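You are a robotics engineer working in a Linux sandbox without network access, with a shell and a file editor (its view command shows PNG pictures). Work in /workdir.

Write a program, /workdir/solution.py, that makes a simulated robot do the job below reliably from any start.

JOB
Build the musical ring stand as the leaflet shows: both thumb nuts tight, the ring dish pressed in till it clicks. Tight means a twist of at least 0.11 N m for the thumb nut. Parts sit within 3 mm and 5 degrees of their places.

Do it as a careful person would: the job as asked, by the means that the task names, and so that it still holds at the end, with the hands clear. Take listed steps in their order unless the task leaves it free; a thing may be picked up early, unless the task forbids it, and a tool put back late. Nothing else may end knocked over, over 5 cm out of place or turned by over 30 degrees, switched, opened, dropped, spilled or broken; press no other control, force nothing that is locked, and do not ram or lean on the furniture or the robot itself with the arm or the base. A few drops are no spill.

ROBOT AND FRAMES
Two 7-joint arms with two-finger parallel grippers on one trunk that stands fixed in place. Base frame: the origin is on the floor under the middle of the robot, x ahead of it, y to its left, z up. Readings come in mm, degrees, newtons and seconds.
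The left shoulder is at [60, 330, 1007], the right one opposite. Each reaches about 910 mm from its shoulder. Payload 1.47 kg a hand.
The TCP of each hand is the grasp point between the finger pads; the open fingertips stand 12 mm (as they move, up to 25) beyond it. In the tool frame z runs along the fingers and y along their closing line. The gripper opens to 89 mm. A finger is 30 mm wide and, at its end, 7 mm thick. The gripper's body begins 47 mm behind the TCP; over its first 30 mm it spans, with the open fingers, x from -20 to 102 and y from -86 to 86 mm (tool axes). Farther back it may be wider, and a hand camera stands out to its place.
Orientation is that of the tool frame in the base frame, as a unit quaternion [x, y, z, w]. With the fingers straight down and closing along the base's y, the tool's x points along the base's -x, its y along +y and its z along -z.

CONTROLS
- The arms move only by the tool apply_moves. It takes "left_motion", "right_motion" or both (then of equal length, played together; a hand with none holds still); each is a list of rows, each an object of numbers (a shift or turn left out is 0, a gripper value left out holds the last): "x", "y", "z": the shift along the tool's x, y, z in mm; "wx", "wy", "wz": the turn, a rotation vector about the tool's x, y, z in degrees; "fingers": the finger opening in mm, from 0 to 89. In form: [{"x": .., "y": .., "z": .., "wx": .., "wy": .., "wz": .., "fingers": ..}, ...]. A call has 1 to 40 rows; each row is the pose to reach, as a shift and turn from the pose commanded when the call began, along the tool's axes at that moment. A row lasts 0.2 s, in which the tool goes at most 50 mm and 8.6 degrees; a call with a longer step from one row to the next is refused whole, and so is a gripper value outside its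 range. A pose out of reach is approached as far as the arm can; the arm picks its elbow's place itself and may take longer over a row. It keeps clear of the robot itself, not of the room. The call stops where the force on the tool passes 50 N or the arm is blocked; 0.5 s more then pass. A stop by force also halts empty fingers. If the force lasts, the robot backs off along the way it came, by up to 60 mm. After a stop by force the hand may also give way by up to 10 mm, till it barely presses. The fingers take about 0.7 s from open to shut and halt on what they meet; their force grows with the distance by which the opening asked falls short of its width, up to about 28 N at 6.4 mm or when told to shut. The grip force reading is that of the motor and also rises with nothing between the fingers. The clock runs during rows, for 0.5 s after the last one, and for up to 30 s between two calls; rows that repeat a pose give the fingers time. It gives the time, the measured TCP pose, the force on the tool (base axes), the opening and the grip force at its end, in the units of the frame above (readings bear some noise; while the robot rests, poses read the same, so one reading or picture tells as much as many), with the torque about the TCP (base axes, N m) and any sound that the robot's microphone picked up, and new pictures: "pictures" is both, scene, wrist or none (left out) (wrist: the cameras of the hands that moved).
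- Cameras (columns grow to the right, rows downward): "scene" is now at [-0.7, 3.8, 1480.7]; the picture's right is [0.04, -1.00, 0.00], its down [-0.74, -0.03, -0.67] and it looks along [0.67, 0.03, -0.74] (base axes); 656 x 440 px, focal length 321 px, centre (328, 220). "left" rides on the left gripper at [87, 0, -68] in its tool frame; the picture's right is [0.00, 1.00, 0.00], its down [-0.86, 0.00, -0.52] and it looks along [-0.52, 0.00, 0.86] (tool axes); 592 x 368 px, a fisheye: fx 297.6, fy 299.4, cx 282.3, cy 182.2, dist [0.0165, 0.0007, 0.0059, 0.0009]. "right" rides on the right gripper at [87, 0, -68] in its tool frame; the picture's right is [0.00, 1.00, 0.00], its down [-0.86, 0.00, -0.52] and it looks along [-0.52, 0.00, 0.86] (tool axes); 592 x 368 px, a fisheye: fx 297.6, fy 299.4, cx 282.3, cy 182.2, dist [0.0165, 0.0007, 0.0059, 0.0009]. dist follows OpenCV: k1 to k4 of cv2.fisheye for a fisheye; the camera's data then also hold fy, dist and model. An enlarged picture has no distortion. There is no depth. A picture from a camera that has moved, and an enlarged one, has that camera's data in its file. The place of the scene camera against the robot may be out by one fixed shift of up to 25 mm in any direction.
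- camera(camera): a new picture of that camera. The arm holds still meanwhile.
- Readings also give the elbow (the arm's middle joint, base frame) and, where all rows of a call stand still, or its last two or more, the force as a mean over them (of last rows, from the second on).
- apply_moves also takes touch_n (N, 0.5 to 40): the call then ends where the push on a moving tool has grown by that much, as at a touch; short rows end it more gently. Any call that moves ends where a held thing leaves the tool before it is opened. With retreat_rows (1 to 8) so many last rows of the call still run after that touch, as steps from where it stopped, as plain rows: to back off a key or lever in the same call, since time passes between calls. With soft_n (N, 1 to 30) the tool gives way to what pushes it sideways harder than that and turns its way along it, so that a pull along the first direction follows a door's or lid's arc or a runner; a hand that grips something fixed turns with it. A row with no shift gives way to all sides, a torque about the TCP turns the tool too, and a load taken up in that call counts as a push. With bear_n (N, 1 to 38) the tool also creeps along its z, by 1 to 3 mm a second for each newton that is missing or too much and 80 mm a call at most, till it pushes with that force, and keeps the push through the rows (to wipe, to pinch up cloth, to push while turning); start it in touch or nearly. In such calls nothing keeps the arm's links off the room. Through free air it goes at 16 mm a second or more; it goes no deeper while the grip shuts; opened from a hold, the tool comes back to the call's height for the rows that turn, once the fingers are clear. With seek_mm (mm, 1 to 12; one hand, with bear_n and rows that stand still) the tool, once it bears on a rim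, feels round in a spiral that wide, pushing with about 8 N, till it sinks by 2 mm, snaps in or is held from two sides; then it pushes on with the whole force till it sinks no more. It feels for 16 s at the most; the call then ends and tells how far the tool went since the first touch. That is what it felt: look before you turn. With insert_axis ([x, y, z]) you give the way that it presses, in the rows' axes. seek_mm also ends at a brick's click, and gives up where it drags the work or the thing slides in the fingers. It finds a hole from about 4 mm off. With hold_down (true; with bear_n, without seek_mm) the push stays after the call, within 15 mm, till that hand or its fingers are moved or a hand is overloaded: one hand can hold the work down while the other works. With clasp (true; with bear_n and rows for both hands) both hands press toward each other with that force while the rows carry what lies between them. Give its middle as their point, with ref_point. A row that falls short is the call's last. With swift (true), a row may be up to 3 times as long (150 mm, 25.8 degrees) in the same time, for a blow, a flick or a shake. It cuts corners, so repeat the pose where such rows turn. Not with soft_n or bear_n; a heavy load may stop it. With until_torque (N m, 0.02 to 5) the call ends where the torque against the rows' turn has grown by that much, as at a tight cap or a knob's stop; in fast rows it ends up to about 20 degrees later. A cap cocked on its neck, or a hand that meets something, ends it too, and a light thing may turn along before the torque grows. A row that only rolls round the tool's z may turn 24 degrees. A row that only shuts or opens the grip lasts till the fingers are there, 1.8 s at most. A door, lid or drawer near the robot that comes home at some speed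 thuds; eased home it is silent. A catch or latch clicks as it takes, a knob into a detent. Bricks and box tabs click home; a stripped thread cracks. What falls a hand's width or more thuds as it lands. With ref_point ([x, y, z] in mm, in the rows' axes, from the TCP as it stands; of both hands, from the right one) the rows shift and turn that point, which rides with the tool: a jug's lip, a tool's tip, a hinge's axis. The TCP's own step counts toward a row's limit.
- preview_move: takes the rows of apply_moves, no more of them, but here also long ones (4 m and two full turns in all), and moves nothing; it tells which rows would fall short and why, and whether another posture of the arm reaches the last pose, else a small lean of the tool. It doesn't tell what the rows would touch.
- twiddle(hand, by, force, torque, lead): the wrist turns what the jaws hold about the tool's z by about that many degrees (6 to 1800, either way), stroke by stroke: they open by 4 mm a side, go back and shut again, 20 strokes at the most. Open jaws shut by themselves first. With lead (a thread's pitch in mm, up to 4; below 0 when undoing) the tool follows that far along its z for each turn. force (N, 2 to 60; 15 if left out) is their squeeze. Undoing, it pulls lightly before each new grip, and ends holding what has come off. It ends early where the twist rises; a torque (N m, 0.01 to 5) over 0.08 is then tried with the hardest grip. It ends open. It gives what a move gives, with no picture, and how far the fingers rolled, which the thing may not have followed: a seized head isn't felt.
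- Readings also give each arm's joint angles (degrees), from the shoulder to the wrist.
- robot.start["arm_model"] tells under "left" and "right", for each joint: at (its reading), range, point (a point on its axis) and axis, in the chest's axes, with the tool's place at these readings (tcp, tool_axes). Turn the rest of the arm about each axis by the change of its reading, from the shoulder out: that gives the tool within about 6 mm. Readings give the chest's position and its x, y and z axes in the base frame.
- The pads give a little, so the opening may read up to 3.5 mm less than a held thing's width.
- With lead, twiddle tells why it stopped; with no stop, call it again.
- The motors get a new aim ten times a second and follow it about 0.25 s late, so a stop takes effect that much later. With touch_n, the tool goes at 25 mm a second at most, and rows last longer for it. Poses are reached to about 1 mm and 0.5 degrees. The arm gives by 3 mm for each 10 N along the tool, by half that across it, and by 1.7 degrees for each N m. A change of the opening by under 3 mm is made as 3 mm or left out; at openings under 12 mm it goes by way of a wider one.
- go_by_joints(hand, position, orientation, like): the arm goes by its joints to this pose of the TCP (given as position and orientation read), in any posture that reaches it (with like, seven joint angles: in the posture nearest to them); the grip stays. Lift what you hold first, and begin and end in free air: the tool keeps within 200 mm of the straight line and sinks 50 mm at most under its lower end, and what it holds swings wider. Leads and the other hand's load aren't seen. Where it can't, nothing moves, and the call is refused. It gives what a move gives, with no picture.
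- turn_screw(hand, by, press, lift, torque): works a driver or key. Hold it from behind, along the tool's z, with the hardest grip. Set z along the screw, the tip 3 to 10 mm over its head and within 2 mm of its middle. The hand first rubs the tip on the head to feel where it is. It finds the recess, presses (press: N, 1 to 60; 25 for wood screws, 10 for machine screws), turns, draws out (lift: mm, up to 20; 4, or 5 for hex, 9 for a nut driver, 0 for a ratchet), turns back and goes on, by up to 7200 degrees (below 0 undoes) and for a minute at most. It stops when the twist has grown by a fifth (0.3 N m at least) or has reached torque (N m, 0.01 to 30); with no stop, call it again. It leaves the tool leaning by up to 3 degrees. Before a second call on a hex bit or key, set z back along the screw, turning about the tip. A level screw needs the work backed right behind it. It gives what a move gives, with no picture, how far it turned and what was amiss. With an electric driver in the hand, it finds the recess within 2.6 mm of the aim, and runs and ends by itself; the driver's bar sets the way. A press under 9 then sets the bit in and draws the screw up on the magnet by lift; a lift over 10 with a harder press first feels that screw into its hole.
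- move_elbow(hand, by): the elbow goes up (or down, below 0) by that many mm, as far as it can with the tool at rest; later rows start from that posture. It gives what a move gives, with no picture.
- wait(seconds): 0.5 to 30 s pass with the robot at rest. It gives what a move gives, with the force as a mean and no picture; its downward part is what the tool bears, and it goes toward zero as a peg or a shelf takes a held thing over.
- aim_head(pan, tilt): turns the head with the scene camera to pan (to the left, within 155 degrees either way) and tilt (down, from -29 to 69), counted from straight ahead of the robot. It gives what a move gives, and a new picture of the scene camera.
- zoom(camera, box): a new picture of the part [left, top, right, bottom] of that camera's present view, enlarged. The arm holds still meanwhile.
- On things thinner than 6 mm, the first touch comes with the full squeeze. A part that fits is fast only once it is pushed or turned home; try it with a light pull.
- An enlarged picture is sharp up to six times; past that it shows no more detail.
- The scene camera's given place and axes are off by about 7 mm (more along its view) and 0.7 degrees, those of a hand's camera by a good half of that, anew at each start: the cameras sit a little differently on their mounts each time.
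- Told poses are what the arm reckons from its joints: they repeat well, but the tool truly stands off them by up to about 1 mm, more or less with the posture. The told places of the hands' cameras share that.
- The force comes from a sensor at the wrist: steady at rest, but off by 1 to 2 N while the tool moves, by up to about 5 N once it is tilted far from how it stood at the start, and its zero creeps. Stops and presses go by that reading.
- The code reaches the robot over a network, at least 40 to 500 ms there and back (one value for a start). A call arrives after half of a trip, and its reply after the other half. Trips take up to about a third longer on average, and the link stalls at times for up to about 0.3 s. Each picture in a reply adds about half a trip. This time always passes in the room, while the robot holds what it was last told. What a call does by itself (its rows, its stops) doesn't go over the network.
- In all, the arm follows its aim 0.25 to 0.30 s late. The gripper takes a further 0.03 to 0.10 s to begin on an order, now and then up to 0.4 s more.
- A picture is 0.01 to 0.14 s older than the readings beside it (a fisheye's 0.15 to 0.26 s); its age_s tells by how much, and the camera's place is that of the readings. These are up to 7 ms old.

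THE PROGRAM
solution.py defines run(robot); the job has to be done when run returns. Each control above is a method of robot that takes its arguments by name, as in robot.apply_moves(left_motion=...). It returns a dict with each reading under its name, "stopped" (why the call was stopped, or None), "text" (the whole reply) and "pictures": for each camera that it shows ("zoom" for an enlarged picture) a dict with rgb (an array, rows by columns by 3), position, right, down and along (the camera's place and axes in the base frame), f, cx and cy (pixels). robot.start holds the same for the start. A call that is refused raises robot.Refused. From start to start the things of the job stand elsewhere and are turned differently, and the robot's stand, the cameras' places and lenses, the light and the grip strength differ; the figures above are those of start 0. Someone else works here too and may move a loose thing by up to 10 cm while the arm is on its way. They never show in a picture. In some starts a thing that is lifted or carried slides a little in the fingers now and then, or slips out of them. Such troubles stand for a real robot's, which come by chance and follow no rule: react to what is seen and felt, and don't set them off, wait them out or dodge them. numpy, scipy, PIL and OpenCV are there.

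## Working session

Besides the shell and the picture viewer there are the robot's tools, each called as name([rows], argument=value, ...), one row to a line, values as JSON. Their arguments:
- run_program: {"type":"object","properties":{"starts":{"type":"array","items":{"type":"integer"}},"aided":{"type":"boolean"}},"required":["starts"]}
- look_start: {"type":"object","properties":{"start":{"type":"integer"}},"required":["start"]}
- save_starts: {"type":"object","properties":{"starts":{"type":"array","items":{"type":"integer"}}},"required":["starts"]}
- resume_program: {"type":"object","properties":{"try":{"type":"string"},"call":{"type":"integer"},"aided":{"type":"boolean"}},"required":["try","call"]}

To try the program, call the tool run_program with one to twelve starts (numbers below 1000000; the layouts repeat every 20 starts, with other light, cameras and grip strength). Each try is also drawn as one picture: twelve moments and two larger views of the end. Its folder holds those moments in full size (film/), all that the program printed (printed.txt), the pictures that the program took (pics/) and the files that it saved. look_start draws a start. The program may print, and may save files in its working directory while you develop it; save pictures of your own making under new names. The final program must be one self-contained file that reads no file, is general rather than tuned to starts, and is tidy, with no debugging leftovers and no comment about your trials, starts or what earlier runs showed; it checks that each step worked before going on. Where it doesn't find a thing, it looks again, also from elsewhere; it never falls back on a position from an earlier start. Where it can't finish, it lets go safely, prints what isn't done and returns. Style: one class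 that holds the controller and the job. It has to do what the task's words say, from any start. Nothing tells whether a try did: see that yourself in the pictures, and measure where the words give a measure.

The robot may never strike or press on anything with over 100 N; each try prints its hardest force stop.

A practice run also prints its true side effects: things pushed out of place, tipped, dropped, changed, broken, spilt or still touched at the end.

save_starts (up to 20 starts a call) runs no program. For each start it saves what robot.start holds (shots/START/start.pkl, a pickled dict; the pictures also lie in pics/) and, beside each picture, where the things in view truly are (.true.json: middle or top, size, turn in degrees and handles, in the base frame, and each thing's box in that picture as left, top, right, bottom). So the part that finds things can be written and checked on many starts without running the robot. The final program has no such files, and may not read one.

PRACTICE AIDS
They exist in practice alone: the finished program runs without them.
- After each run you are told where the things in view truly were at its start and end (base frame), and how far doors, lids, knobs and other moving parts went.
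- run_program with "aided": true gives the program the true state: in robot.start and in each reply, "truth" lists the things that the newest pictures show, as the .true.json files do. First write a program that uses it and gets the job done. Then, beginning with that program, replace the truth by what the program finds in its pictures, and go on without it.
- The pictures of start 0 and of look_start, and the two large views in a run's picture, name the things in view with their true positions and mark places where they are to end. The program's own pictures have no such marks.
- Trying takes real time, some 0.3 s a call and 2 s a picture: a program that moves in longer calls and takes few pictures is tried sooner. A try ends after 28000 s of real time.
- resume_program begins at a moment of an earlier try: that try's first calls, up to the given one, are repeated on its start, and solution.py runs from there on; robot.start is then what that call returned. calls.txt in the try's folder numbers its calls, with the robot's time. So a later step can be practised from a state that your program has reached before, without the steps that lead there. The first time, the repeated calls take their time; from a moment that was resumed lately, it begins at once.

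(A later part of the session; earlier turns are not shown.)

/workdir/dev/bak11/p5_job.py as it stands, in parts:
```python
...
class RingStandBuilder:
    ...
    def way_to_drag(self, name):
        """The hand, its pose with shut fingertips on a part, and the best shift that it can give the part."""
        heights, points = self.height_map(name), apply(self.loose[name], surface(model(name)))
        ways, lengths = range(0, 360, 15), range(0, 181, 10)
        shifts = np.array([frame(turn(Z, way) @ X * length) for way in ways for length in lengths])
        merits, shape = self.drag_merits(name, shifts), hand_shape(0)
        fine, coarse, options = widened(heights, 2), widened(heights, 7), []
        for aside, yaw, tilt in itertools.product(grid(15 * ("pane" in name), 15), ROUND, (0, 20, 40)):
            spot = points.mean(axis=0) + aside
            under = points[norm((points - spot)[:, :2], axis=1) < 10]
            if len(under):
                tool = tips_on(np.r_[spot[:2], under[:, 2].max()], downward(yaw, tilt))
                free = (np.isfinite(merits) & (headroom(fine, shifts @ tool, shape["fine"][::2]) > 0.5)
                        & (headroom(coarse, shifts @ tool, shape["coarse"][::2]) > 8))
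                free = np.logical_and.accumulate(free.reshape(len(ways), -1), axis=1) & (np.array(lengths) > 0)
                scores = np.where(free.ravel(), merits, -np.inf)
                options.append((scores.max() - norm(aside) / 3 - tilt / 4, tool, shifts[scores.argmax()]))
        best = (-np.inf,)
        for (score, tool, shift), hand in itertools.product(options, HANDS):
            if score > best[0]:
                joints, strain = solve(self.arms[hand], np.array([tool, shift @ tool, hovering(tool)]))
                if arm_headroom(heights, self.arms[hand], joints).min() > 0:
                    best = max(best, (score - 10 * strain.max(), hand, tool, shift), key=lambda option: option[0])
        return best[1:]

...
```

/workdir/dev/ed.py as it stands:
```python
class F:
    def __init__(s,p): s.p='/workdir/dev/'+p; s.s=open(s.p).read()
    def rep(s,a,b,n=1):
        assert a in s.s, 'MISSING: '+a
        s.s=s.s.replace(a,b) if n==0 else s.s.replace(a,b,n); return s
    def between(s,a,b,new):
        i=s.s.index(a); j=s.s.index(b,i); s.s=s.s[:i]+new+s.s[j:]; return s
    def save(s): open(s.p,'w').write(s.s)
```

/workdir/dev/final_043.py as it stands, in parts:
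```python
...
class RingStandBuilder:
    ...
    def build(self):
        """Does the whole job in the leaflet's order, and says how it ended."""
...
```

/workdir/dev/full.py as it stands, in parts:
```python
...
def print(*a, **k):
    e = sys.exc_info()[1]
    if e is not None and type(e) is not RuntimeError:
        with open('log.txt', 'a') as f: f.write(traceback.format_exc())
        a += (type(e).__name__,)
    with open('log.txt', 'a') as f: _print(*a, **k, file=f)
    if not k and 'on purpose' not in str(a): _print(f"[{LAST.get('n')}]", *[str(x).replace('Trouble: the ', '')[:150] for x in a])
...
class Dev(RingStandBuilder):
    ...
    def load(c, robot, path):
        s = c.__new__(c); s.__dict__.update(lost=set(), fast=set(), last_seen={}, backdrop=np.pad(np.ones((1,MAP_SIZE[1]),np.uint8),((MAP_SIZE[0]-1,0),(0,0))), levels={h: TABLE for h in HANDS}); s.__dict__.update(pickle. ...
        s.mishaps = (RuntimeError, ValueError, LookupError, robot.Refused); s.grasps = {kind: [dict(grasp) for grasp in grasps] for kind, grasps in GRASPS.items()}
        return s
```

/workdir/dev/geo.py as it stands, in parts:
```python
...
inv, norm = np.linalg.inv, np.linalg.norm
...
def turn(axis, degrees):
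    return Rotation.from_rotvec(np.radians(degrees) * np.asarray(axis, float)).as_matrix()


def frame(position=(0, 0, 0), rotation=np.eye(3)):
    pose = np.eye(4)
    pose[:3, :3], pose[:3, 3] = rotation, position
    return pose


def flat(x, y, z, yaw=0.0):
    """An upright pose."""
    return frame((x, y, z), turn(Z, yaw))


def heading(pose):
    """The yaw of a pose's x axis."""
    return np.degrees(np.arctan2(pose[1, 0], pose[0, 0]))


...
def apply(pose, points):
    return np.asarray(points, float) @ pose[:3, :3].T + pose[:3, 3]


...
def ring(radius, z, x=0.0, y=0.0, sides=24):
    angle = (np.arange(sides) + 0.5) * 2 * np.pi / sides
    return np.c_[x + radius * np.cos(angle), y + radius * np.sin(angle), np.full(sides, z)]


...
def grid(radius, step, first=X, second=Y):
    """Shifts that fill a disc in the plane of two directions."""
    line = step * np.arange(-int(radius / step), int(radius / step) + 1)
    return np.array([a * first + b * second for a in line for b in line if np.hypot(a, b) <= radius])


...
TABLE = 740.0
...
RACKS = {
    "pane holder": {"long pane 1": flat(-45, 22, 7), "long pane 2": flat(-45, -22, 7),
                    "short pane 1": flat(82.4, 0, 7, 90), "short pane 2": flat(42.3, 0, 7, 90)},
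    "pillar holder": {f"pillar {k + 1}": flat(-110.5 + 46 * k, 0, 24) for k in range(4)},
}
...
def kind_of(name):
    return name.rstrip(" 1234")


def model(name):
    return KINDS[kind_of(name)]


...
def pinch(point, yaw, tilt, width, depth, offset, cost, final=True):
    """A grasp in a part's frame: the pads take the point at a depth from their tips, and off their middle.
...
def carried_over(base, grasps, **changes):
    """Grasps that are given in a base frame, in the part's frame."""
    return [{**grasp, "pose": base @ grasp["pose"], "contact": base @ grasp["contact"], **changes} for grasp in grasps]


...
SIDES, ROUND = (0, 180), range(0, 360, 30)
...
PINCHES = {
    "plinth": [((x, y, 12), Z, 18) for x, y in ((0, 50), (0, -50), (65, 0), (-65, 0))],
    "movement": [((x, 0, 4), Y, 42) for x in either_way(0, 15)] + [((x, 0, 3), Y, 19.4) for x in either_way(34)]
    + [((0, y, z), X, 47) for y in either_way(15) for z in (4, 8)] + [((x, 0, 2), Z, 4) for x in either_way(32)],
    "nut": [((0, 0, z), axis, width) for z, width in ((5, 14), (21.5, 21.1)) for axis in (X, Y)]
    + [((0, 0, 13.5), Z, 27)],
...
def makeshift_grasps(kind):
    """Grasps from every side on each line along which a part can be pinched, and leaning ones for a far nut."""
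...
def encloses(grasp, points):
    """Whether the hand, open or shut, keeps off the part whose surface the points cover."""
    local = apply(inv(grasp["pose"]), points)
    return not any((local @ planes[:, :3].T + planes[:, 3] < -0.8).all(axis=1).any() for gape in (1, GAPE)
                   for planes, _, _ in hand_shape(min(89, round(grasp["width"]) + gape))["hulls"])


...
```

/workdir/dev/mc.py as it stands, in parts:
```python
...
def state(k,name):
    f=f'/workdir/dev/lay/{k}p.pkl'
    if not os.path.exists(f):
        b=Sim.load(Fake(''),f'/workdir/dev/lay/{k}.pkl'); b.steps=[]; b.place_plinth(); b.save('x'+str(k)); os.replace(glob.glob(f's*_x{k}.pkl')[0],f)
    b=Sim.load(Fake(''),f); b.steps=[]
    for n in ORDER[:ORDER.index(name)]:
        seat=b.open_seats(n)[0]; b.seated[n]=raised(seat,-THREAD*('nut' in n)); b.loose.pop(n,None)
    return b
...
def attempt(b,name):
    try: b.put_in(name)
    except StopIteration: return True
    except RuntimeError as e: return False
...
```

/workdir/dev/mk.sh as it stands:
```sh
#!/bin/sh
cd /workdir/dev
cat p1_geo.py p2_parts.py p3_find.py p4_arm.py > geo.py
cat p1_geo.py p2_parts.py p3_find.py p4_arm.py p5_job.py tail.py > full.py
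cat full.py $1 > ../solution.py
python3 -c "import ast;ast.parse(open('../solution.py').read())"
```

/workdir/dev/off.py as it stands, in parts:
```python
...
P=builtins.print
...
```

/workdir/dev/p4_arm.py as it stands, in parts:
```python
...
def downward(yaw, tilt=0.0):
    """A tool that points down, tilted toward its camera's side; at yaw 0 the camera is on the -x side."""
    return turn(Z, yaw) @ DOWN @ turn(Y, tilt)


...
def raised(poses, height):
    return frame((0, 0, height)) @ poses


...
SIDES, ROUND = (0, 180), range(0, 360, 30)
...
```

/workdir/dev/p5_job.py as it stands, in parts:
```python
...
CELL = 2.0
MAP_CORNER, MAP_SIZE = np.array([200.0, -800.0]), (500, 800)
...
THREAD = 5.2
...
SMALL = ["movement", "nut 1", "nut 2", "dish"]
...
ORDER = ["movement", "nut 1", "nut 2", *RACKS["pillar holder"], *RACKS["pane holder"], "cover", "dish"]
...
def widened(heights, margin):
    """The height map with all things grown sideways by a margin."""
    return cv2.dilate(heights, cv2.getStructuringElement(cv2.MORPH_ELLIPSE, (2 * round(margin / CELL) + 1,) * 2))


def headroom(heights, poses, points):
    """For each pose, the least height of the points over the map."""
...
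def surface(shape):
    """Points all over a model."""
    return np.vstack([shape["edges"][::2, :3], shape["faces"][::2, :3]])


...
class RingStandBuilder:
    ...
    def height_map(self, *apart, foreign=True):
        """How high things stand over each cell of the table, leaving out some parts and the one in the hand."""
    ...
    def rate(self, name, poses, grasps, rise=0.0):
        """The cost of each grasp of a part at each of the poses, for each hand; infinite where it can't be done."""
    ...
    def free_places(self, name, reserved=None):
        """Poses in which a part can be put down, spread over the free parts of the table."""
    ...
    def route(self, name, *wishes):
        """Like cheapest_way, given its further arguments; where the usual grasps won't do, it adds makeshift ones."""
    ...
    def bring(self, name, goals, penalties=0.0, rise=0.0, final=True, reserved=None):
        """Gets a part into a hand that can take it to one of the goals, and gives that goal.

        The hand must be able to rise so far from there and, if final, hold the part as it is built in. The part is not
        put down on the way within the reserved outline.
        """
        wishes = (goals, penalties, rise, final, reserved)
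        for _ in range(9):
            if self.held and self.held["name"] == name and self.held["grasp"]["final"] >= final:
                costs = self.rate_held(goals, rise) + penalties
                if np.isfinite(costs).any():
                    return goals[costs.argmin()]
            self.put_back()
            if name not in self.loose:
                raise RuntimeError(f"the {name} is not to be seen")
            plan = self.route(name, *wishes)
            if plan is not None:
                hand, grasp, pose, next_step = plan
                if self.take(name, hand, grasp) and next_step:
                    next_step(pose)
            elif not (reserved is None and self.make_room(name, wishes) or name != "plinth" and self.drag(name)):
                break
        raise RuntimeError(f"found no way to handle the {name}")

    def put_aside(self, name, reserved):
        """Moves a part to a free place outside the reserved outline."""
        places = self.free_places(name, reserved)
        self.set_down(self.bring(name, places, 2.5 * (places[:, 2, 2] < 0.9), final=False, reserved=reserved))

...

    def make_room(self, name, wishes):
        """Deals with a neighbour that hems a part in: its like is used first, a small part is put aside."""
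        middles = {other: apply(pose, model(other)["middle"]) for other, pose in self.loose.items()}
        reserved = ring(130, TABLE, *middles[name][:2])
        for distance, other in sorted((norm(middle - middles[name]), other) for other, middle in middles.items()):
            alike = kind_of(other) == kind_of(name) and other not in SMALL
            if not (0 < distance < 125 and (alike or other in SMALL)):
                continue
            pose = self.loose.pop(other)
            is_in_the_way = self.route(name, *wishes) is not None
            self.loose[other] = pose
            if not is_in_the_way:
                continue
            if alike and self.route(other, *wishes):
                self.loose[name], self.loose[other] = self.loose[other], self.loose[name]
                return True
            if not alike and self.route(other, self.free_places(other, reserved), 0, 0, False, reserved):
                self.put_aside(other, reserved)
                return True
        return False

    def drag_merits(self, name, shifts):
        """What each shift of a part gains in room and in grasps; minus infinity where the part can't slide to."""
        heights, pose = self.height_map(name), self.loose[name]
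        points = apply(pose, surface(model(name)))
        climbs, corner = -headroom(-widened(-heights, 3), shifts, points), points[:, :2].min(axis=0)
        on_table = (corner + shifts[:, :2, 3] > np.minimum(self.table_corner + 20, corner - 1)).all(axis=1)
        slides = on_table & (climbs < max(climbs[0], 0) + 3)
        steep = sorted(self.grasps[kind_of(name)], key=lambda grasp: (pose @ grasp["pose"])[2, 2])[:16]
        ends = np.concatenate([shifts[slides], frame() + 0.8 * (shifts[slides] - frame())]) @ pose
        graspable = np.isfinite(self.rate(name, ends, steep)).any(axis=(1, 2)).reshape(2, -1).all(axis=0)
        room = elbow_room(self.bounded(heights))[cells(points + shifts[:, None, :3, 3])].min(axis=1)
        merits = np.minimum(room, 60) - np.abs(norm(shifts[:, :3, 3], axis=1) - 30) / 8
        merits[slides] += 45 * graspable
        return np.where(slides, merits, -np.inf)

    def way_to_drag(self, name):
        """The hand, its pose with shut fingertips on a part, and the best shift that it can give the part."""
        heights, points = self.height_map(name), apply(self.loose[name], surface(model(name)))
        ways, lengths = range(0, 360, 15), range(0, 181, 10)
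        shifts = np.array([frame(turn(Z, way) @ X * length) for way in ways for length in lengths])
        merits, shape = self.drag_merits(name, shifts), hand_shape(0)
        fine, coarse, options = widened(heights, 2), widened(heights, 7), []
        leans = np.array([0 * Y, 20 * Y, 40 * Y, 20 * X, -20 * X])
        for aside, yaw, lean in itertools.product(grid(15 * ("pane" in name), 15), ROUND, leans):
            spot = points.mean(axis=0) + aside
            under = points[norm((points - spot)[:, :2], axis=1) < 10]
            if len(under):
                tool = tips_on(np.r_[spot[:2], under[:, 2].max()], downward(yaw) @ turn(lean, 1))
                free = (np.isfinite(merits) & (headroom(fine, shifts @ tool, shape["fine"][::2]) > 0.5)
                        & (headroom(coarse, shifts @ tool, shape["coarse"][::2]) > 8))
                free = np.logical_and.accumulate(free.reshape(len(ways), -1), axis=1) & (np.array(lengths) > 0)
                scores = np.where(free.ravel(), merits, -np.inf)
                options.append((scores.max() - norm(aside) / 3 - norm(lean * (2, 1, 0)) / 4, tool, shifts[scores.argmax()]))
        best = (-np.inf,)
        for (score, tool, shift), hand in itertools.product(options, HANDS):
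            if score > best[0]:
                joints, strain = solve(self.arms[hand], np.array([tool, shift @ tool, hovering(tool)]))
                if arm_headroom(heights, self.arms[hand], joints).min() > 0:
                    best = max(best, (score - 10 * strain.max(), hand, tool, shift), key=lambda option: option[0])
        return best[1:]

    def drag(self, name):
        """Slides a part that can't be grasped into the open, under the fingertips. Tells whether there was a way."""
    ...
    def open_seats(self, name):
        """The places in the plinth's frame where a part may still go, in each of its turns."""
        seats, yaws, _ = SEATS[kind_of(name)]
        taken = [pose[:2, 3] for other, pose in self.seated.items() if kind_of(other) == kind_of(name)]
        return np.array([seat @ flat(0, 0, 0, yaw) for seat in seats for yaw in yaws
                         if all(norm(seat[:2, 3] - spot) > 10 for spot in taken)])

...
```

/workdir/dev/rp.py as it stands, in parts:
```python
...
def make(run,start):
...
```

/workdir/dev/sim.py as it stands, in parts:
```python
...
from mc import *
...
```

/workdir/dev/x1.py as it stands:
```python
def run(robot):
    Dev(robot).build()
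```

```bash
cat > /tmp/rp/f.py <<'EOF'
exec(open('/workdir/dev/rp.py').read())
import copy,time
d=pickle.load(open('/tmp/rp/s1.pkl','rb')); b=make('043_start167',167); rng=np.random.default_rng(int(sys.argv[1])); name='movement'
for i in range(12):
    b.__dict__.update(copy.deepcopy(d))
    if i: b.loose[name]=frame(np.r_[rng.normal(size=2)*2.5,0])@b.loose[name]@flat(0,0,0,rng.normal()*1.5)
    if i>5: b.loose[name]=frame(np.r_[rng.uniform(-15,30),rng.uniform(-70,70),0])@b.loose[name]@flat(0,0,0,rng.uniform(0,360))
    if headroom(widened(b.height_map(name),3),b.loose[name][None],surface(model(name)))[0]<-0.5: continue
    if i in (0,1,3,4,5): continue
    def n(): return int(np.isfinite(b.rate(name,b.loose[name][None],makeshift_grasps(name)+b.grasps[name])).sum())
    out=[n()]
    for k in range(1,5):
        p=b.loose.pop(f'pillar {k}'); out.append(n()); b.loose[f'pillar {k}']=p
    for k in range(1,5): b.loose.pop(f'pillar {k}')
    print(b.loose[name][:2,3].round(),round(heading(b.loose[name])),out,n(),flush=True)
EOF
cd /tmp/rp; export OPENBLAS_NUM_THREADS=1; (python3 f.py 1 > d1.txt & python3 f.py 2 > d2.txt; wait); cat d1.txt d2.txt
```

```text
[ 837. -181.] -74 [1, 1, 1, 1, 1] 11
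[ 836. -216.] -165 [0, 0, 0, 0, 0] 3
[ 868. -149.] 122 [2, 2, 2, 2, 2] 5
[ 854. -187.] -51 [4, 4, 4, 4, 5] 10
[ 837. -139.] 108 [0, 0, 2, 0, 0] 9
[ 862. -158.] -152 [1, 1, 1, 1, 1] 2
[ 834. -179.] -73 [0, 0, 1, 0, 0] 10
[ 843. -226.] 49 [0, 0, 0, 0, 0] 6
[ 840. -123.] 96 [0, 3, 0, 0, 0] 9
[ 830. -134.] 168 [0, 2, 0, 0, 0] 4
[ 850. -170.] -124 [0, 0, 0, 0, 0] 6
[ 861. -183.] 178 [0, 0, 1, 0, 0] 2
```

```bash
cat > /tmp/rp/g.py <<'EOF'
exec(open('/workdir/dev/rp.py').read())
import copy,time
d=pickle.load(open('/tmp/rp/s1.pkl','rb')); b=make('043_start167',167); rng=np.random.default_rng(0); name='movement'; pts=surface(model(name))
cases=[(836,-216,-165),(837,-139,108),(834,-179,-73),(843,-226,49),(840,-123,96),(830,-134,168),(850,-170,-124),(861,-183,178),(840,-183,-74)][int(sys.argv[1])::2]
G=[];T=[]
for i,(point,axis,width) in enumerate(PINCHES[name][:9]):
    base=frame(point,Rotation.align_vectors([axis],[Y])[0].as_matrix())
    par=[(yaw,rng.uniform(0,360),rng.uniform(3,8),rng.uniform(-11,11)) for yaw in SIDES for _ in range(2500)]
    g=carried_over(base,[pinch((0,0,0),y,t,width,d_,o,0,False) for y,t,d_,o in par])
    k=[j for j in range(len(g)) if g[j]['pose'][2,2]<-0.5]; G+=[g[j] for j in k]; T+=[(i,*par[j]) for j in k]
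for x,y,yaw in cases:
    b.__dict__.update(copy.deepcopy(d)); b.loose[name]=flat(x,y,TABLE,yaw)
    c=b.rate(name,b.loose[name][None],G)[0].min(axis=1); ks=[k for k in np.nonzero(np.isfinite(c))[0] if encloses(G[k],pts)]
    print((x,y,yaw),len(ks),'of',len(G),[np.round(T[k]).astype(int).tolist() for k in ks[:5]],flush=True)
EOF
cd /tmp/rp; export OPENBLAS_NUM_THREADS=1; (python3 g.py 0 > d1.txt & python3 g.py 1 > d2.txt; wait); cat d1.txt d2.txt
```

```text
(836, -216, -165) 0 of 15151 []
(834, -179, -73) 0 of 15151 []
(840, -123, 96) 2 of 15151 [[6, 180, 26, 5, -11], [6, 180, 26, 4, -11]]
(850, -170, -124) 0 of 15151 []
(840, -183, -74) 2 of 15151 [[8, 0, 23, 4, -9], [8, 0, 23, 5, -9]]
(837, -139, 108) 6 of 15151 [[6, 180, 25, 6, -10], [6, 180, 24, 3, -9], [6, 180, 26, 5, -11], [6, 180, 26, 6, -11], [6, 180, 26, 4, -11]]
(843, -226, 49) 0 of 15151 []
(830, -134, 168) 0 of 15151 []
(861, -183, 178) 0 of 15151 []
```

```bash
cd /workdir/dev; cp bak11/p4_arm.py .; python3 - <<'EOF'
from ed import F
f=F('p5_job.py')
f.rep('''        leans = np.array([0 * Y, 20 * Y, 40 * Y, 20 * X, -20 * X])
        for aside, yaw, lean in itertools.product(grid(15 * ("pane" in name), 15), ROUND, leans):
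''','''        for aside, yaw, tilt in itertools.product(grid(15 * ("pane" in name), 15), ROUND, (0, 20, 40)):
''')
f.rep("under[:, 2].max()], downward(yaw) @ turn(lean, 1))","under[:, 2].max()], downward(yaw, tilt))")
f.rep("norm(aside) / 3 - norm(lean * (2, 1, 0)) / 4,","norm(aside) / 3 - tilt / 4,")
f.rep('''        wishes = (goals, penalties, rise, final, reserved)
        for _ in range(9):
''','''        wishes, drags = (goals, penalties, rise, final, reserved), 0
        for _ in range(12):
''')
f.rep('''            elif not (reserved is None and self.make_room(name, wishes) or name != "plinth" and self.drag(name)):
                break
''','''            elif reserved is None and self.make_room(name, wishes, SMALL):
                continue
            elif name != "plinth" and drags < 3 and self.drag(name):
                drags += 1
            elif reserved is not None or not self.make_room(name, wishes, [*SMALL, *RACKS["pillar holder"]]):
                break
''')
f.between("    def make_room(self","    def drag_merits",'''    def make_room(self, name, wishes, movable):
        """Deals with one of the neighbours that hem a part in: its like is used first, a movable one is put aside."""
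        middles = {other: apply(pose, model(other)["middle"])[:2] for other, pose in self.loose.items()}
        reserved, nearer = ring(130, TABLE, *middles[name]), []
        for distance, other in sorted((norm(middle - middles[name]), other) for other, middle in middles.items()):
            alike = kind_of(other) == kind_of(name) and other not in SMALL
            if not (0 < distance < 140 and (alike or other in movable)):
                continue
            poses = {neighbour: self.loose.pop(neighbour) for neighbour in [*nearer, other]}
            is_in_the_way = self.route(name, *wishes) is not None
            self.loose.update(poses)
            if not is_in_the_way:
                nearer.append(other)
            elif alike and self.route(other, *wishes):
                self.loose[name], self.loose[other] = self.loose[other], self.loose[name]
                return True
            elif not alike and self.route(other, self.free_places(other, reserved), 0, 0, False, reserved):
                self.put_aside(other, reserved)
                return True
        return False

''')
f.save()
EOF
sh mk.sh x1.py; diff bak11/p5_job.py p5_job.py | grep -c '^[<>]'
# convert the stored maps to the new wall
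cat > /tmp/rp/conv.py <<'EOF'
import sys; sys.path.insert(0,'/workdir/dev')
from off import *
for f in glob.glob('/workdir/dev/lay/*.pkl'):
    d=pickle.load(open(f,'rb'))
    if 'backdrop' in d: continue
    s=d['surroundings']; x,y=MAP_CORNER[:,None,None]+CELL*np.indices(MAP_SIZE)
    beside=(s==TABLE+150)&(y>480)
    behind=np.uint8(cv2.erode(np.uint8((s>TABLE)&~beside),np.ones((7,7)))|(x>950)); behind=np.maximum.accumulate(behind*(x>750),axis=0)
    d['backdrop']=behind; d['surroundings']=np.maximum(widened(np.float32(TABLE+np.minimum(behind*20+2.5*CELL*np.cumsum(behind,axis=0),280)),6),np.where(np.maximum.accumulate(beside,axis=0),TABLE+150,TABLE)).astype(np.float32)
    pickle.dump(d,open(f,'wb'))
EOF
python3 /tmp/rp/conv.py
cat > /tmp/rp/h.py <<'EOF'
import sys; sys.path.insert(0,'/workdir/dev')
from mc import *
name='movement'
cases=[(836,-216,-165),(837,-139,108),(834,-179,-73),(843,-226,49),(840,-123,96),(830,-134,168),(850,-170,-124),(861,-183,178),(840,-183,-74),(815,-180,-86)][int(sys.argv[1])::2]
for x,y,yaw in cases:
    b=state('7',name); b.loose[name]=flat(x,y,TABLE,yaw); t0=time.time(); ok=attempt(b,name); first=' '.join(b.steps); rest=[]
    if ok:
        b.steps=[]
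        for n in ORDER:
            if n!=name and not attempt(b,n): b.steps.append('FAIL'+n)
            b.seated[n]=raised(b.open_seats(n)[0],-THREAD*('nut' in n)); b.loose.pop(n,None); b.held=None
    P((x,y,yaw),ok,first,'|',' '.join(b.steps)*ok,round(time.time()-t0),flush=True)
EOF
cd /tmp/rp; export OPENBLAS_NUM_THREADS=1; (timeout 560 python3 h.py 0 > d1.txt 2>&1 & timeout 560 python3 h.py 1 > d2.txt 2>&1; wait); cat d1.txt d2.txt
```

```text
45
(836, -216, -165) True pilr drag30 movr | nutr nutr nutr pilr pilr pilr pilr lonl lonl shol shol covl disr disr 47
(834, -179, -73) True pilr movr movr | nutr nutr nutr pilr pilr pilr pilr lonl lonl shol shol covl disr disr 43
(840, -123, 96) True pilr movr movr | nutr nutr nutr pilr pilr pilr pilr lonl lonl shol shol covl disr disr 43
(850, -170, -124) True pilr pilr movr movr | nutr nutr nutr pilr pilr pilr pilr lonl lonl shol shol covl disr disr 59
(840, -183, -74) True movr movr | nutr nutr nutr pilr pilr pilr pilr lonl lonl shol shol covl disr disr 28
(837, -139, 108) True pilr movr movr | nutr nutr nutr pilr pilr pilr pilr lonl lonl shol shol covl disr disr 46
(843, -226, 49) True pilr pilr movr | nutr nutr nutr pilr pilr pilr pilr lonl lonl shol shol covl disr disr 51
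(830, -134, 168) True pilr movr | nutr nutr nutr pilr pilr pilr pilr lonl lonl shol shol covl disr disr 39
(861, -183, 178) True pilr movr | nutr nutr nutr pilr pilr pilr pilr lonl lonl shol shol covl disr disr 39
(815, -180, -86) True pilr movr movr | nutr nutr nutr pilr pilr pilr pilr lonl lonl shol shol covl disr disr 38
```

```bash
cd /tmp/rp; export OPENBLAS_NUM_THREADS=1; (timeout 570 python3 /workdir/dev/sim.py 0 1 2 3 4 5 6 7 8 > d1.txt 2>&1 & timeout 570 python3 /workdir/dev/sim.py 9 10 11 12 13 14 15 17 18 > d2.txt 2>&1; wait); cat d1.txt d2.txt; cat /workdir/dev/x1.py /workdir/dev/x5.py
```

```text
0 [706.  94.] [544.   6.] reach 589 edge 49 gap 64 nutr plil | movr nutl nutl nutr   covl disr disr 34s
1 [526. 103.] [496.  54.] reach 581 edge 70 gap 61 nutl plil | movr nutr nutr nutl   covl disl disl 29s
2 [589. -40.] [568. -18.] reach 616 edge 75 gap 64 plir | movr nutr nutr nutr nutr   covl disr disr 33s
3 [783.   6.] [544. -30.] reach 603 edge 51 gap 62 movr plir | movr nutr nutr nutr nutr   covl disr disr 34s
4 [ 515. -118.] [508. -54.] reach 590 edge 83 gap 62 plir | movr nutr nutr nutl nutr   covl disr disr 34s
5 [690. -14.] [580.   6.] reach 619 edge 52 gap 26 nutr plir | movr nutr nutr nutr   covl disr disr 39s
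6 [599.  44.] [544.  30.] reach 603 edge 100 gap 42 plil | movr nutr nutr nutr nutl nutl   covl disl disl 45s
7 [ 592. -170.] [556. -42.] reach 620 edge 16 gap 32 nutr plir | movr movr nutr nutr nutr   covl disr disr 40s
8 [674. 118.] [532.  66.] reach 616 edge 41 gap 72 nutl nutr plil | movr nutl nutr   covl disl disl 30s
9 [670.  -2.] [544.  -6.] reach 589 edge 102 gap 62 movr plir | movr nutr nutr nutr nutl nutl   covl disr disr 49s
10 [694.  13.] [568. -18.] reach 616 edge 44 gap 64 nutl plil | movr nutl nutr nutr   covl disr disr 32s
11 [549.  70.] [544.  42.] reach 611 edge 68 gap 62 plil | movl nutr nutr nutr nutr nutr pill pilr pilr pilr  covl disl disl 46s
12 [572. 115.] [544.   6.] reach 589 edge 63 gap 70 nutl plil | movl nutr nutr nutl pill pilr pilr pilr  covl disr disl disl 37s
13 [676. 100.] [508.  42.] reach 582 edge 71 gap 61 nutr plil | movr nutr nutl nutl nutl   covl disr disr 55s
14 [707. -36.] [580.  -6.] reach 619 edge 38 gap 62 plir | movr nutr nutr nutr nutr nutr   covl disr disr 42s
15 [739. 224.] [544.   6.] reach 589 edge 65 gap 67 nutr plil | movr nutr nutl nutl pill pilr pilr pilr  covl disl disl disl 33s
17 [558.  50.] [558.  50.] reach 626 edge 116 gap 42 | movr nutr nutl nutr nutl   covl disr disl 31s
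18 [461.  77.] [461.  77.] reach 571 edge 30 gap 34 | movr nutr nutl nutr nutl   covl disr disl 32s
def run(robot):
    Dev(robot).build()
ATTEMPTS = 5
class Dropper(Dev):
    def drop(s, hand, way, k):
        held = s.held; s.quota[held['name']] -= 1
        if k: s.follow(hand, way[:k])
        s.held = None
        s.follow(hand, way[k:k + 2], fingers=min(89, held['width'] + 16)); s.held = held
        s.lose(held['name'], f'was dropped on purpose at {k}/{len(way)}')
    def travel(s, hand, goal, fingers=None):
        if s.holds(hand) and s.quota.get(s.held['name']) and s.rng.random() < 0.85:
            way = s.way_to(hand, goal, round(s.state[hand + '_opening'])); way = [way[0], *way, way[-1], goal]
            u = s.rng.random(); n = len(way) - 2
            s.drop(hand, way, n - s.rng.integers(0, 4) if u < s.late or s.held['name'] in ('cover', 'dish') else s.rng.integers(1, 4) if u < 0.8 else s.rng.integers(1, n))
        super().travel(hand, goal, fingers)
def run(robot):
    b = Dropper(robot); b.late = 0.35; b.quota = {'long pane 1': 1, 'long pane 2': 1, 'short pane 1': 1, 'short pane 2': 1, 'cover': 1}
    b.rng = np.random.default_rng(int(abs(robot.start['right_position'][1]) * 10) + 1)
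    try: b.get_ready(); b.persist(b.place_plinth); b.save('plinth')
    except RuntimeError: return print('FAILED plinth')
    for n in ORDER:
        if 'nut' in n: continue
        try: b.persist(b.build_in, n)
        except RuntimeError:
            print('FAILED', n); b.save('failed' + n)
            if 'pane' not in n: break
            break
    b.stand_clear(); print('END')
```

```bash
cd /workdir/dev; cat > x8.py <<'EOF'
class Forced(Dev):
    def route(s, name, *w):
        if name == 'movement' and sum(norm(s.loose[p][:2, 3] - s.loose[name][:2, 3]) < 135 for p in RACKS['pillar holder'] if p in s.loose) >= 3 and s.loose[name][0, 3] > 800: return None
        return super().route(name, *w)
    def build_in(s, name):
        if name == 'nut 1' and not hasattr(s, 'done'):
            s.done = True
            for p in ('pillar 2', 'pillar 3'):
                if s.loose[p][2, 3] > TABLE + 20: s.put_aside(p, ring(130, TABLE, *s.loose[p][:2, 3]))
            raise RuntimeError('on purpose')
        return super().build_in(name)
def run(robot):
    Forced(robot).build()
EOF
sh mk.sh x8.py
```

```text
(no output)
```

run_program(starts=[187,186,172,185], aided=false)

```text
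start 187: the program ran to its end; ended at 1459 s after 738 calls; force stops 0; side effects: none; picture: runs/045_start187/film.png
truly, at the start (base frame, mm): wooden plinth middle [591.0, -170.0, 757.0], turned -29.0 degrees; music movement middle [837.0, -183.0, 749.0], turned -75.0 degrees; pillar middle [744.0, -129.0, 803.0], turned -86.0 degrees; pillar middle [747.0, -175.0, 803.0], turned -86.0 degrees; pillar middle [750.0, -221.0, 803.0], turned -86.0 degrees; pillar middle [752.0, -267.0, 803.0], turned -86.0 degrees; long pane middle [564.0, 208.0, 774.0], turned -93.0 degrees; long pane middle [608.0, 206.0, 774.0], turned -93.0 degrees; short pane middle [582.0, 120.0, 774.0], turned -3.0 degrees; short pane middle [580.0, 80.0, 774.0], turned -3.0 degrees; wooden cover middle [766.0, 77.0, 751.0], turned 32.0 degrees; thumb nut middle [586.0, -19.0, 750.0], turned -34.0 degrees; thumb nut middle [595.0, -360.0, 750.0], turned 180.0 degrees; ring dish middle [749.0, -403.0, 773.0], turned -14.0 degrees; pane holder middle [584.0, 162.0, 749.0], turned -93.0 degrees; pillar holder middle [751.0, -239.0, 757.0], turned -86.0 degrees
truly, at the end (base frame, mm): wooden plinth middle [554.0, -41.0, 757.0], turned 2.0 degrees; music movement middle [555.0, -41.0, 770.0], turned 2.0 degrees; pillar middle [495.0, 0.0, 790.0], turned -86.0 degrees; pillar middle [613.0, -83.0, 789.0], turned -88.0 degrees; pillar middle [497.0, -86.0, 789.0], turned -178.0 degrees; pillar middle [611.0, 3.0, 789.0], turned 92.0 degrees; long pane middle [556.0, -84.0, 788.0], turned -178.0 degrees; long pane middle [553.0, 2.0, 788.0], turned -178.0 degrees; short pane middle [497.0, -44.0, 788.0], turned 92.0 degrees; short pane middle [613.0, -41.0, 788.0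], turned 92.0 degrees; wooden cover middle [555.0, -42.0, 827.0], turned 2.0 degrees; thumb nut middle [591.0, -40.0, 778.0], turned -4.0 degrees; thumb nut middle [517.0, -43.0, 778.0], turned -33.0 degrees; ring dish middle [555.0, -41.0, 829.0], turned -101.0 degrees; pane holder middle [584.0, 162.0, 749.0], turned -93.0 degrees; slotted step middle [530.0, 605.0, 749.0], turned -89.0 degrees
[734] The ring stand is built: both nuts are tight and the dish has clicked in.

start 186: the program ran to its end; ended at 1270 s after 693 calls; force stops 0; side effects: none; picture: runs/045_start186/film.png
truly, at the start (base frame, mm): wooden plinth middle [598.0, 44.0, 757.0], turned 58.0 degrees; music movement middle [692.0, -250.0, 749.0], turned -53.0 degrees; pillar middle [595.0, -114.0, 803.0], turned -91.0 degrees; pillar middle [594.0, -160.0, 803.0], turned -91.0 degrees; pillar middle [593.0, -206.0, 803.0], turned -91.0 degrees; pillar middle [592.0, -252.0, 803.0], turned -91.0 degrees; long pane middle [422.0, 318.0, 774.0], turned -71.0 degrees; long pane middle [464.0, 332.0, 774.0], turned -71.0 degrees; short pane middle [471.0, 243.0, 774.0], turned 19.0 degrees; short pane middle [483.0, 205.0, 774.0], turned 19.0 degrees; wooden cover middle [662.0, 294.0, 751.0], turned 105.0 degrees; thumb nut middle [478.0, -247.0, 750.0], turned -24.0 degrees; thumb nut middle [799.0, -333.0, 750.0], turned -164.0 degrees; ring dish middle [416.0, -145.0, 773.0], turned -165.0 degrees; pane holder middle [457.0, 283.0, 749.0], turned -71.0 degrees
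truly, at the end (base frame, mm): wooden plinth middle [557.0, 48.0, 757.0], turned -5.0 degrees; music movement middle [557.0, 48.0, 770.0], turned -5.0 degrees; pillar middle [611.0, 1.0, 790.0], turned 176.0 degrees; pillar middle [496.0, 10.0, 790.0], turned 176.0 degrees; pillar middle [618.0, 86.0, 790.0], turned -94.0 degrees; pillar middle [503.0, 96.0, 790.0], turned 176.0 degrees; long pane middle [554.0, 6.0, 788.0], turned 175.0 degrees; long pane middle [561.0, 91.0, 788.0], turned 175.0 degrees; short pane middle [500.0, 53.0, 788.0], turned 85.0 degrees; short pane middle [615.0, 43.0, 788.0], turned 85.0 degrees; wooden cover middle [558.0, 48.0, 827.0], turned 175.0 degrees; thumb nut middle [520.0, 51.0, 778.0], turned -170.0 degrees; thumb nut middle [594.0, 45.0, 778.0], turned -14.0 degrees; ring dish middle [557.0, 48.0, 829.0], turned 94.0 degrees; pane holder middle [457.0, 283.0, 749.0], turned -72.0 degrees; pillar holder middle [593.0, -224.0, 757.0], turned -91.0 degrees
[689] The ring stand is built: both nuts are tight and the dish has clicked in.

start 172: the program ran to its end; ended at 1610 s after 783 calls; force stops 0; side effects: none; picture: runs/045_start172/film.png
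truly, at the start (base frame, mm): wooden plinth middle [572.0, 115.0, 757.0], turned 170.0 degrees; music movement middle [756.0, 133.0, 749.0], turned -65.0 degrees; pillar middle [710.0, 20.0, 803.0], turned -90.0 degrees; pillar middle [710.0, -26.0, 803.0], turned -90.0 degrees; pillar middle [710.0, -72.0, 803.0], turned -90.0 degrees; pillar middle [710.0, -118.0, 803.0], turned -90.0 degrees; long pane middle [496.0, 472.0, 774.0], turned -101.0 degrees; long pane middle [539.0, 463.0, 774.0], turned -101.0 degrees; short pane middle [501.0, 382.0, 774.0], turned -11.0 degrees; short pane middle [493.0, 343.0, 774.0], turned -11.0 degrees; wooden cover middle [727.0, 382.0, 751.0], turned -70.0 degrees; thumb nut middle [535.0, -183.0, 750.0], turned -67.0 degrees; thumb nut middle [550.0, -13.0, 750.0], turned 49.0 degrees; ring dish middle [823.0, -103.0, 773.0], turned 57.0 degrees; pane holder middle [509.0, 423.0, 749.0], turned -101.0 degrees
truly, at the end (base frame, mm): wooden plinth middle [557.0, 10.0, 757.0], turned 86.0 degrees; music movement middle [557.0, 11.0, 770.0], turned -94.0 degrees; pillar middle [604.0, 65.0, 789.0], turned -94.0 degrees; pillar middle [596.0, -50.0, 789.0], turned 177.0 degrees; pillar middle [510.0, -45.0, 789.0], turned 86.0 degrees; pillar middle [518.0, 71.0, 789.0], turned -94.0 degrees; long pane middle [514.0, 13.0, 788.0], turned -94.0 degrees; long pane middle [600.0, 7.0, 788.0], turned -94.0 degrees; short pane middle [554.0, -48.0, 788.0], turned -4.0 degrees; short pane middle [561.0, 67.0, 788.0], turned -3.0 degrees; wooden cover middle [557.0, 10.0, 827.0], turned -94.0 degrees; thumb nut middle [554.0, -27.0, 778.0], turned -130.0 degrees; thumb nut middle [559.0, 47.0, 778.0], turned 32.0 degrees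; ring dish middle [557.0, 11.0, 829.0], turned 63.0 degrees; pane holder middle [509.0, 423.0, 749.0], turned -101.0 degrees; pillar holder middle [710.0, -90.0, 757.0], turned -90.0 degrees
[56] plinth slipped out of the fingers.
[95] movement did not come between the fingers.
[219] nut 1 slipped out of the fingers.
[779] The ring stand is built: both nuts are tight and the dish has clicked in.

start 185: the program ran to its end; ended at 1247 s after 646 calls; force stops 0; side effects: none; picture: runs/045_start185/film.png
truly, at the start (base frame, mm): wooden plinth middle [691.0, -14.0, 757.0], turned -93.0 degrees; music movement middle [582.0, -155.0, 749.0], turned 37.0 degrees; pillar middle [722.0, -149.0, 803.0], turned -84.0 degrees; pillar middle [727.0, -195.0, 803.0], turned -84.0 degrees; pillar middle [733.0, -240.0, 803.0], turned -84.0 degrees; pillar middle [738.0, -286.0, 803.0], turned -84.0 degrees; long pane middle [570.0, 266.0, 774.0], turned -87.0 degrees; long pane middle [614.0, 269.0, 774.0], turned -87.0 degrees; short pane middle [597.0, 181.0, 774.0], turned 3.0 degrees; short pane middle [600.0, 141.0, 774.0], turned 3.0 degrees; wooden cover middle [805.0, 217.0, 751.0], turned 80.0 degrees; thumb nut middle [498.0, -31.0, 750.0], turned 153.0 degrees; thumb nut middle [642.0, -330.0, 750.0], turned 60.0 degrees; ring dish middle [834.0, -167.0, 773.0], turned -116.0 degrees; pane holder middle [595.0, 223.0, 749.0], turned -87.0 degrees; pillar holder middle [735.0, -258.0, 757.0], turned -84.0 degrees
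truly, at the end (base frame, mm): wooden plinth middle [577.0, 5.0, 757.0], turned -95.0 degrees; music movement middle [577.0, 4.0, 770.0], turned -95.0 degrees; pillar middle [530.0, -49.0, 789.0], turned -5.0 degrees; pillar middle [615.0, -57.0, 789.0], turned 175.0 degrees; pillar middle [625.0, 59.0, 789.0], turned -4.0 degrees; pillar middle [540.0, 66.0, 789.0], turned -4.0 degrees; long pane middle [535.0, 8.0, 788.0], turned -95.0 degrees; long pane middle [621.0, 0.0, 788.0], turned -95.0 degrees; short pane middle [573.0, -53.0, 788.0], turned -5.0 degrees; short pane middle [583.0, 63.0, 788.0], turned -5.0 degrees; wooden cover middle [578.0, 4.0, 827.0], turned 85.0 degrees; thumb nut middle [580.0, 42.0, 778.0], turned -96.0 degrees; thumb nut middle [574.0, -32.0, 778.0], turned 62.0 degrees; ring dish middle [577.0, 4.0, 829.0], turned -72.0 degrees; pane holder middle [595.0, 222.0, 749.0], turned -87.0 degrees; pillar holder middle [735.0, -258.0, 757.0], turned -84.0 degrees
[642] The ring stand is built: both nuts are tight and the dish has clicked in.
```

```bash
cd /workdir; for r in 187 186 172 185; do echo == $r; grep -E "route (pillar|movement)|survey|hunt|Trouble|drag" runs/045_start$r/log.txt | cut -c1-150; done
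```

```text
== 187
[27 50s] === saved survey
[27 50s] survey 22s [] [ 466. -468.] {'plinth': [593.0, -171.0], 'cover': [769.0, 76.0], 'pane holder': [586.0, 161.0], 'pillar holder': [753.0, -240.
[62 144s] drag movement [ 850. -186.  757.] () 5s
[62 144s] route movement right pick [ 844. -183.  772.   16.   30.] place [ 620. -185.  772.   60.   30.] w 46.5 set_down 1.8s
[62 144s] route pillar 3 right pick [ 752. -222.  830.  -86.    0.] place [ 566. -184.  805.   -0.    0.] w 17 None 3.1s
[62 144s] route pillar 3 right pick [ 752. -222.  830.  -86.    0.] place [ 566. -184.  805.   -0.    0.] w 17 None 3.1s
[78 184s] drag movement [ 850. -186.  757.] ('right', array([ 847., -183.,  786.]), array([ 0.34,  0.  , -0.94]), array([-20., -35.])) 5s
[93 222s] hunt movement [ 828. -220.] True 1.16 [ 831. -216.  757.] [-0.    0.01  1.  ]  7s
[93 222s] drag movement [ 831. -216.  757.] ('right', array([ 828., -213.,  786.]), array([ 0.34,  0.  , -0.94]), array([-14., -14.])) 5s
[109 270s] hunt movement [ 817. -230.] True 1.16 [ 825. -225.  757.] [-0.  0.  1.]  6s
[109 270s] drag movement [ 825. -225.  757.] ('right', array([ 822., -222.,  786.]), array([ 0.34,  0.  , -0.94]), array([10., 17.])) 4s
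[125 315s] hunt movement [ 835. -207.] True 1.16 [ 835. -210.  758.] [-0. -0.  1.]  6s
[125 315s] route movement right pick [ 835. -206.  771.   10.   15.] place [ 643. -238.  771.  -60.   15.] w 46.5 set_down 1.8s
[125 315s] route pillar 2 right pick [ 749. -173.  832.   94.   15.] place [ 628. -257.  807.  -90.   15.] w 17 None 2.8s
[125 315s] route pillar 2 right pick [ 749. -173.  832.   94.   15.] place [ 628. -257.  807.  -90.   15.] w 17 None 3.5s
[142 359s] route movement right pick [ 835. -206.  771.   10.   15.] place [ 552. -290.  771.   90.   15.] w 46.5 set_down 1.6s
[161 392s] route movement right pick [ 553. -299.  765.    0.    0.] place [556. -43. 786.   1.   0.] w 42 None 0.3s
Trouble: on purpose.
[197 461s] survey 3s [] [ 466. -468.] {'cover': [769.0, 76.0], 'pane holder': [586.0, 161.0], 'pillar holder': [753.0, -240.0], 'nut 2': [584.0, -362.
[431 891s] route pillar 1 right pick [ 748. -130.  832.    4.   15.] place [497.  -1. 818.   2.  15.] w 17 None 0.4s
[458 934s] route pillar 2 right pick [ 629. -254.  805.   90.    0.] place [614. -83. 817. -88.   0.] w 17 None 0.4s
[499 998s] route pillar 3 right pick [ 567. -184.  805.   90.    0.] place [498. -88. 816. -88.   0.] w 17 None 0.4s
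[522 1042s] route pillar 4 right pick [ 755. -268.  830.   93.    0.] place [611.   2. 817. -88.   0.] w 17 None 0.3s
== 186
[27 47s] === saved survey
[27 47s] survey 23s [] [ 381.25 -416.  ] {'plinth': [599.0, 45.0], 'cover': [664.0, 294.0], 'pane holder': [459.0, 284.0], 'pillar holder': [594.0, -2
[43 96s] route movement right pick [ 693. -250.  766.  -53.    0.] place [556.  42. 787.  -2.   0.] w 42 None 0.4s
[64 128s] route pillar 2 right pick [ 596. -158.  829.   89.    0.] place [ 712. -324.  805.  -90.    0.] w 17 None 2.6s
[82 164s] route pillar 3 right pick [ 595. -204.  829.  -91.    0.] place [518. -56. 805.  90.   0.] w 17 None 2.6s
Trouble: on purpose.
[113 229s] survey 3s [] [ 381.25 -416.  ] {'cover': [664.0, 294.0], 'pane holder': [459.0, 284.0], 'pillar holder': [594.0, -223.0], 'nut 1': [491.0, 
[388 744s] route pillar 1 right pick [ 597. -113.  829.   89.    0.] place [611.   2. 815.  -5.   0.] w 17 None 0.4s
[412 786s] route pillar 2 right pick [ 713. -324.  806.  -90.    0.] place [496.  11. 816.  -5.   0.] w 17 None 0.4s
[440 830s] route pillar 3 left pick [518. -56. 806. -90.   0.] place [619.  87. 817.  85.   0.] w 17 None 0.3s
[496 916s] route pillar 4 right pick [ 594. -251.  829.   89.    0.] place [502.  97. 815.  -5.   0.] w 17 None 0.3s
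== 172
[27 48s] === saved survey
[27 48s] survey 23s [] [ 414. -266.] {'plinth': [572.0, 115.0], 'cover': [726.0, 381.0], 'pane holder': [509.0, 422.0], 'pillar holder': [711.0, -89.0
Trouble: the plinth slipped out of the fingers.
[68 167s] survey 5s [] [ 414. -266.] {'cover': [726.0, 381.0], 'pane holder': [509.0, 422.0], 'pillar holder': [711.0, -89.0], 'movement': [756.0, 132
[85 204s] route movement left pick [758. 128. 768. 115. -10.] place [556.   1. 787.  86. -10.] w 42 None 0.3s
Trouble: the movement did not come between the fingers.
[119 287s] hunt movement [749. 147.] True 1.23 [725. 160. 752.] [-0.   -0.02  1.  ]  9s
[119 287s] survey 12s [] [ 414. -266.] {'cover': [726.0, 381.0], 'pane holder': [509.0, 422.0], 'pillar holder': [711.0, -89.0], 'nut 2': [542.0, -195
[119 287s] route movement left pick [702. 152. 768.  30.  -1.] place [ 547.  181.  768. -120.    0.] w 47 set_down 3.9s
[137 336s] route movement left pick [540. 167. 765. -30.   0.] place [556.   6. 785.  86.   0.] w 42 None 0.3s
[159 373s] route pillar 2 right pick [712. -22. 832.  90.  15.] place [ 609. -186.  807.  -60.   15.] w 17 None 3.4s
[178 418s] route pillar 3 right pick [710. -72. 829. -89.   0.] place [ 492. -124.  805.   90.    0.] w 17 None 3.3s
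Trouble: on purpose.
[209 488s] survey 3s [] [ 414. -266.] {'cover': [726.0, 381.0], 'pane holder': [509.0, 422.0], 'pillar holder': [711.0, -89.0], 'nut 2': [542.0, -195.
Trouble: the nut 1 slipped out of the fingers.
[241 576s] hunt nut 1 [668. 136.] True 1.28 [656. 167. 745.] [-0.2  -0.96  0.19]  6s
[241 576s] survey 9s [] [ 414. -266.] {'cover': [726.0, 381.0], 'pane holder': [509.0, 422.0], 'pillar holder': [711.0, -89.0], 'nut 2': [542.0, -195.
[494 1066s] route pillar 1 left pick [713.  19. 832.   0.  15.] place [605.  67. 819.  -4.  15.] w 17 None 0.4s
[519 1114s] route pillar 2 right pick [ 608. -184.  806.  -60.    0.] place [595. -51. 814.  -4.   0.] w 17 None 0.4s
[547 1162s] route pillar 3 right pick [ 493. -123.  806.    0.    0.] place [510. -44. 816.  -4.   0.] w 17 None 0.4s
[568 1195s] route pillar 4 right pick [ 711. -117.  830.    2.    0.] place [518.  72. 816.  -4.   0.] w 17 None 0.3s
== 185
[27 51s] === saved survey
[27 51s] survey 22s [] [ 464. -416.] {'plinth': [691.0, -14.0], 'cover': [806.0, 216.0], 'pane holder': [596.0, 223.0], 'pillar holder': [734.0, -258.
[65 157s] route movement right pick [ 581. -155.  766.   37.    0.] place [580.   6. 785. -93.   0.] w 42 None 0.4s
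[87 194s] route pillar 2 right pick [ 727. -194.  829.   97.    0.] place [ 546. -132.  805.  -90.    0.] w 17 None 3.0s
[105 236s] route pillar 3 right pick [ 732. -240.  829.  -84.    0.] place [ 544. -202.  805.   60.    0.] w 17 None 5.6s
Trouble: on purpose.
[136 303s] survey 3s [] [ 464. -416.] {'cover': [806.0, 216.0], 'pane holder': [596.0, 223.0], 'pillar holder': [734.0, -258.0], 'nut 1': [648.0, -318
[374 752s] route pillar 1 right pick [ 722. -148.  829.  -84.    0.] place [529. -48. 815.  -5.   0.] w 17 None 0.4s
[401 796s] route pillar 2 right pick [ 546. -132.  805.  -90.    0.] place [614. -56. 814.  -5.   0.] w 17 None 0.4s
[422 832s] route pillar 3 right pick [ 545. -202.  805.   61.    0.] place [624.  59. 815.  -5.   0.] w 17 None 0.3s
[448 874s] route pillar 4 right pick [ 737. -286.  829.  -84.    0.] place [539.  66. 815.  -5.   0.] w 17 None 0.3s
```

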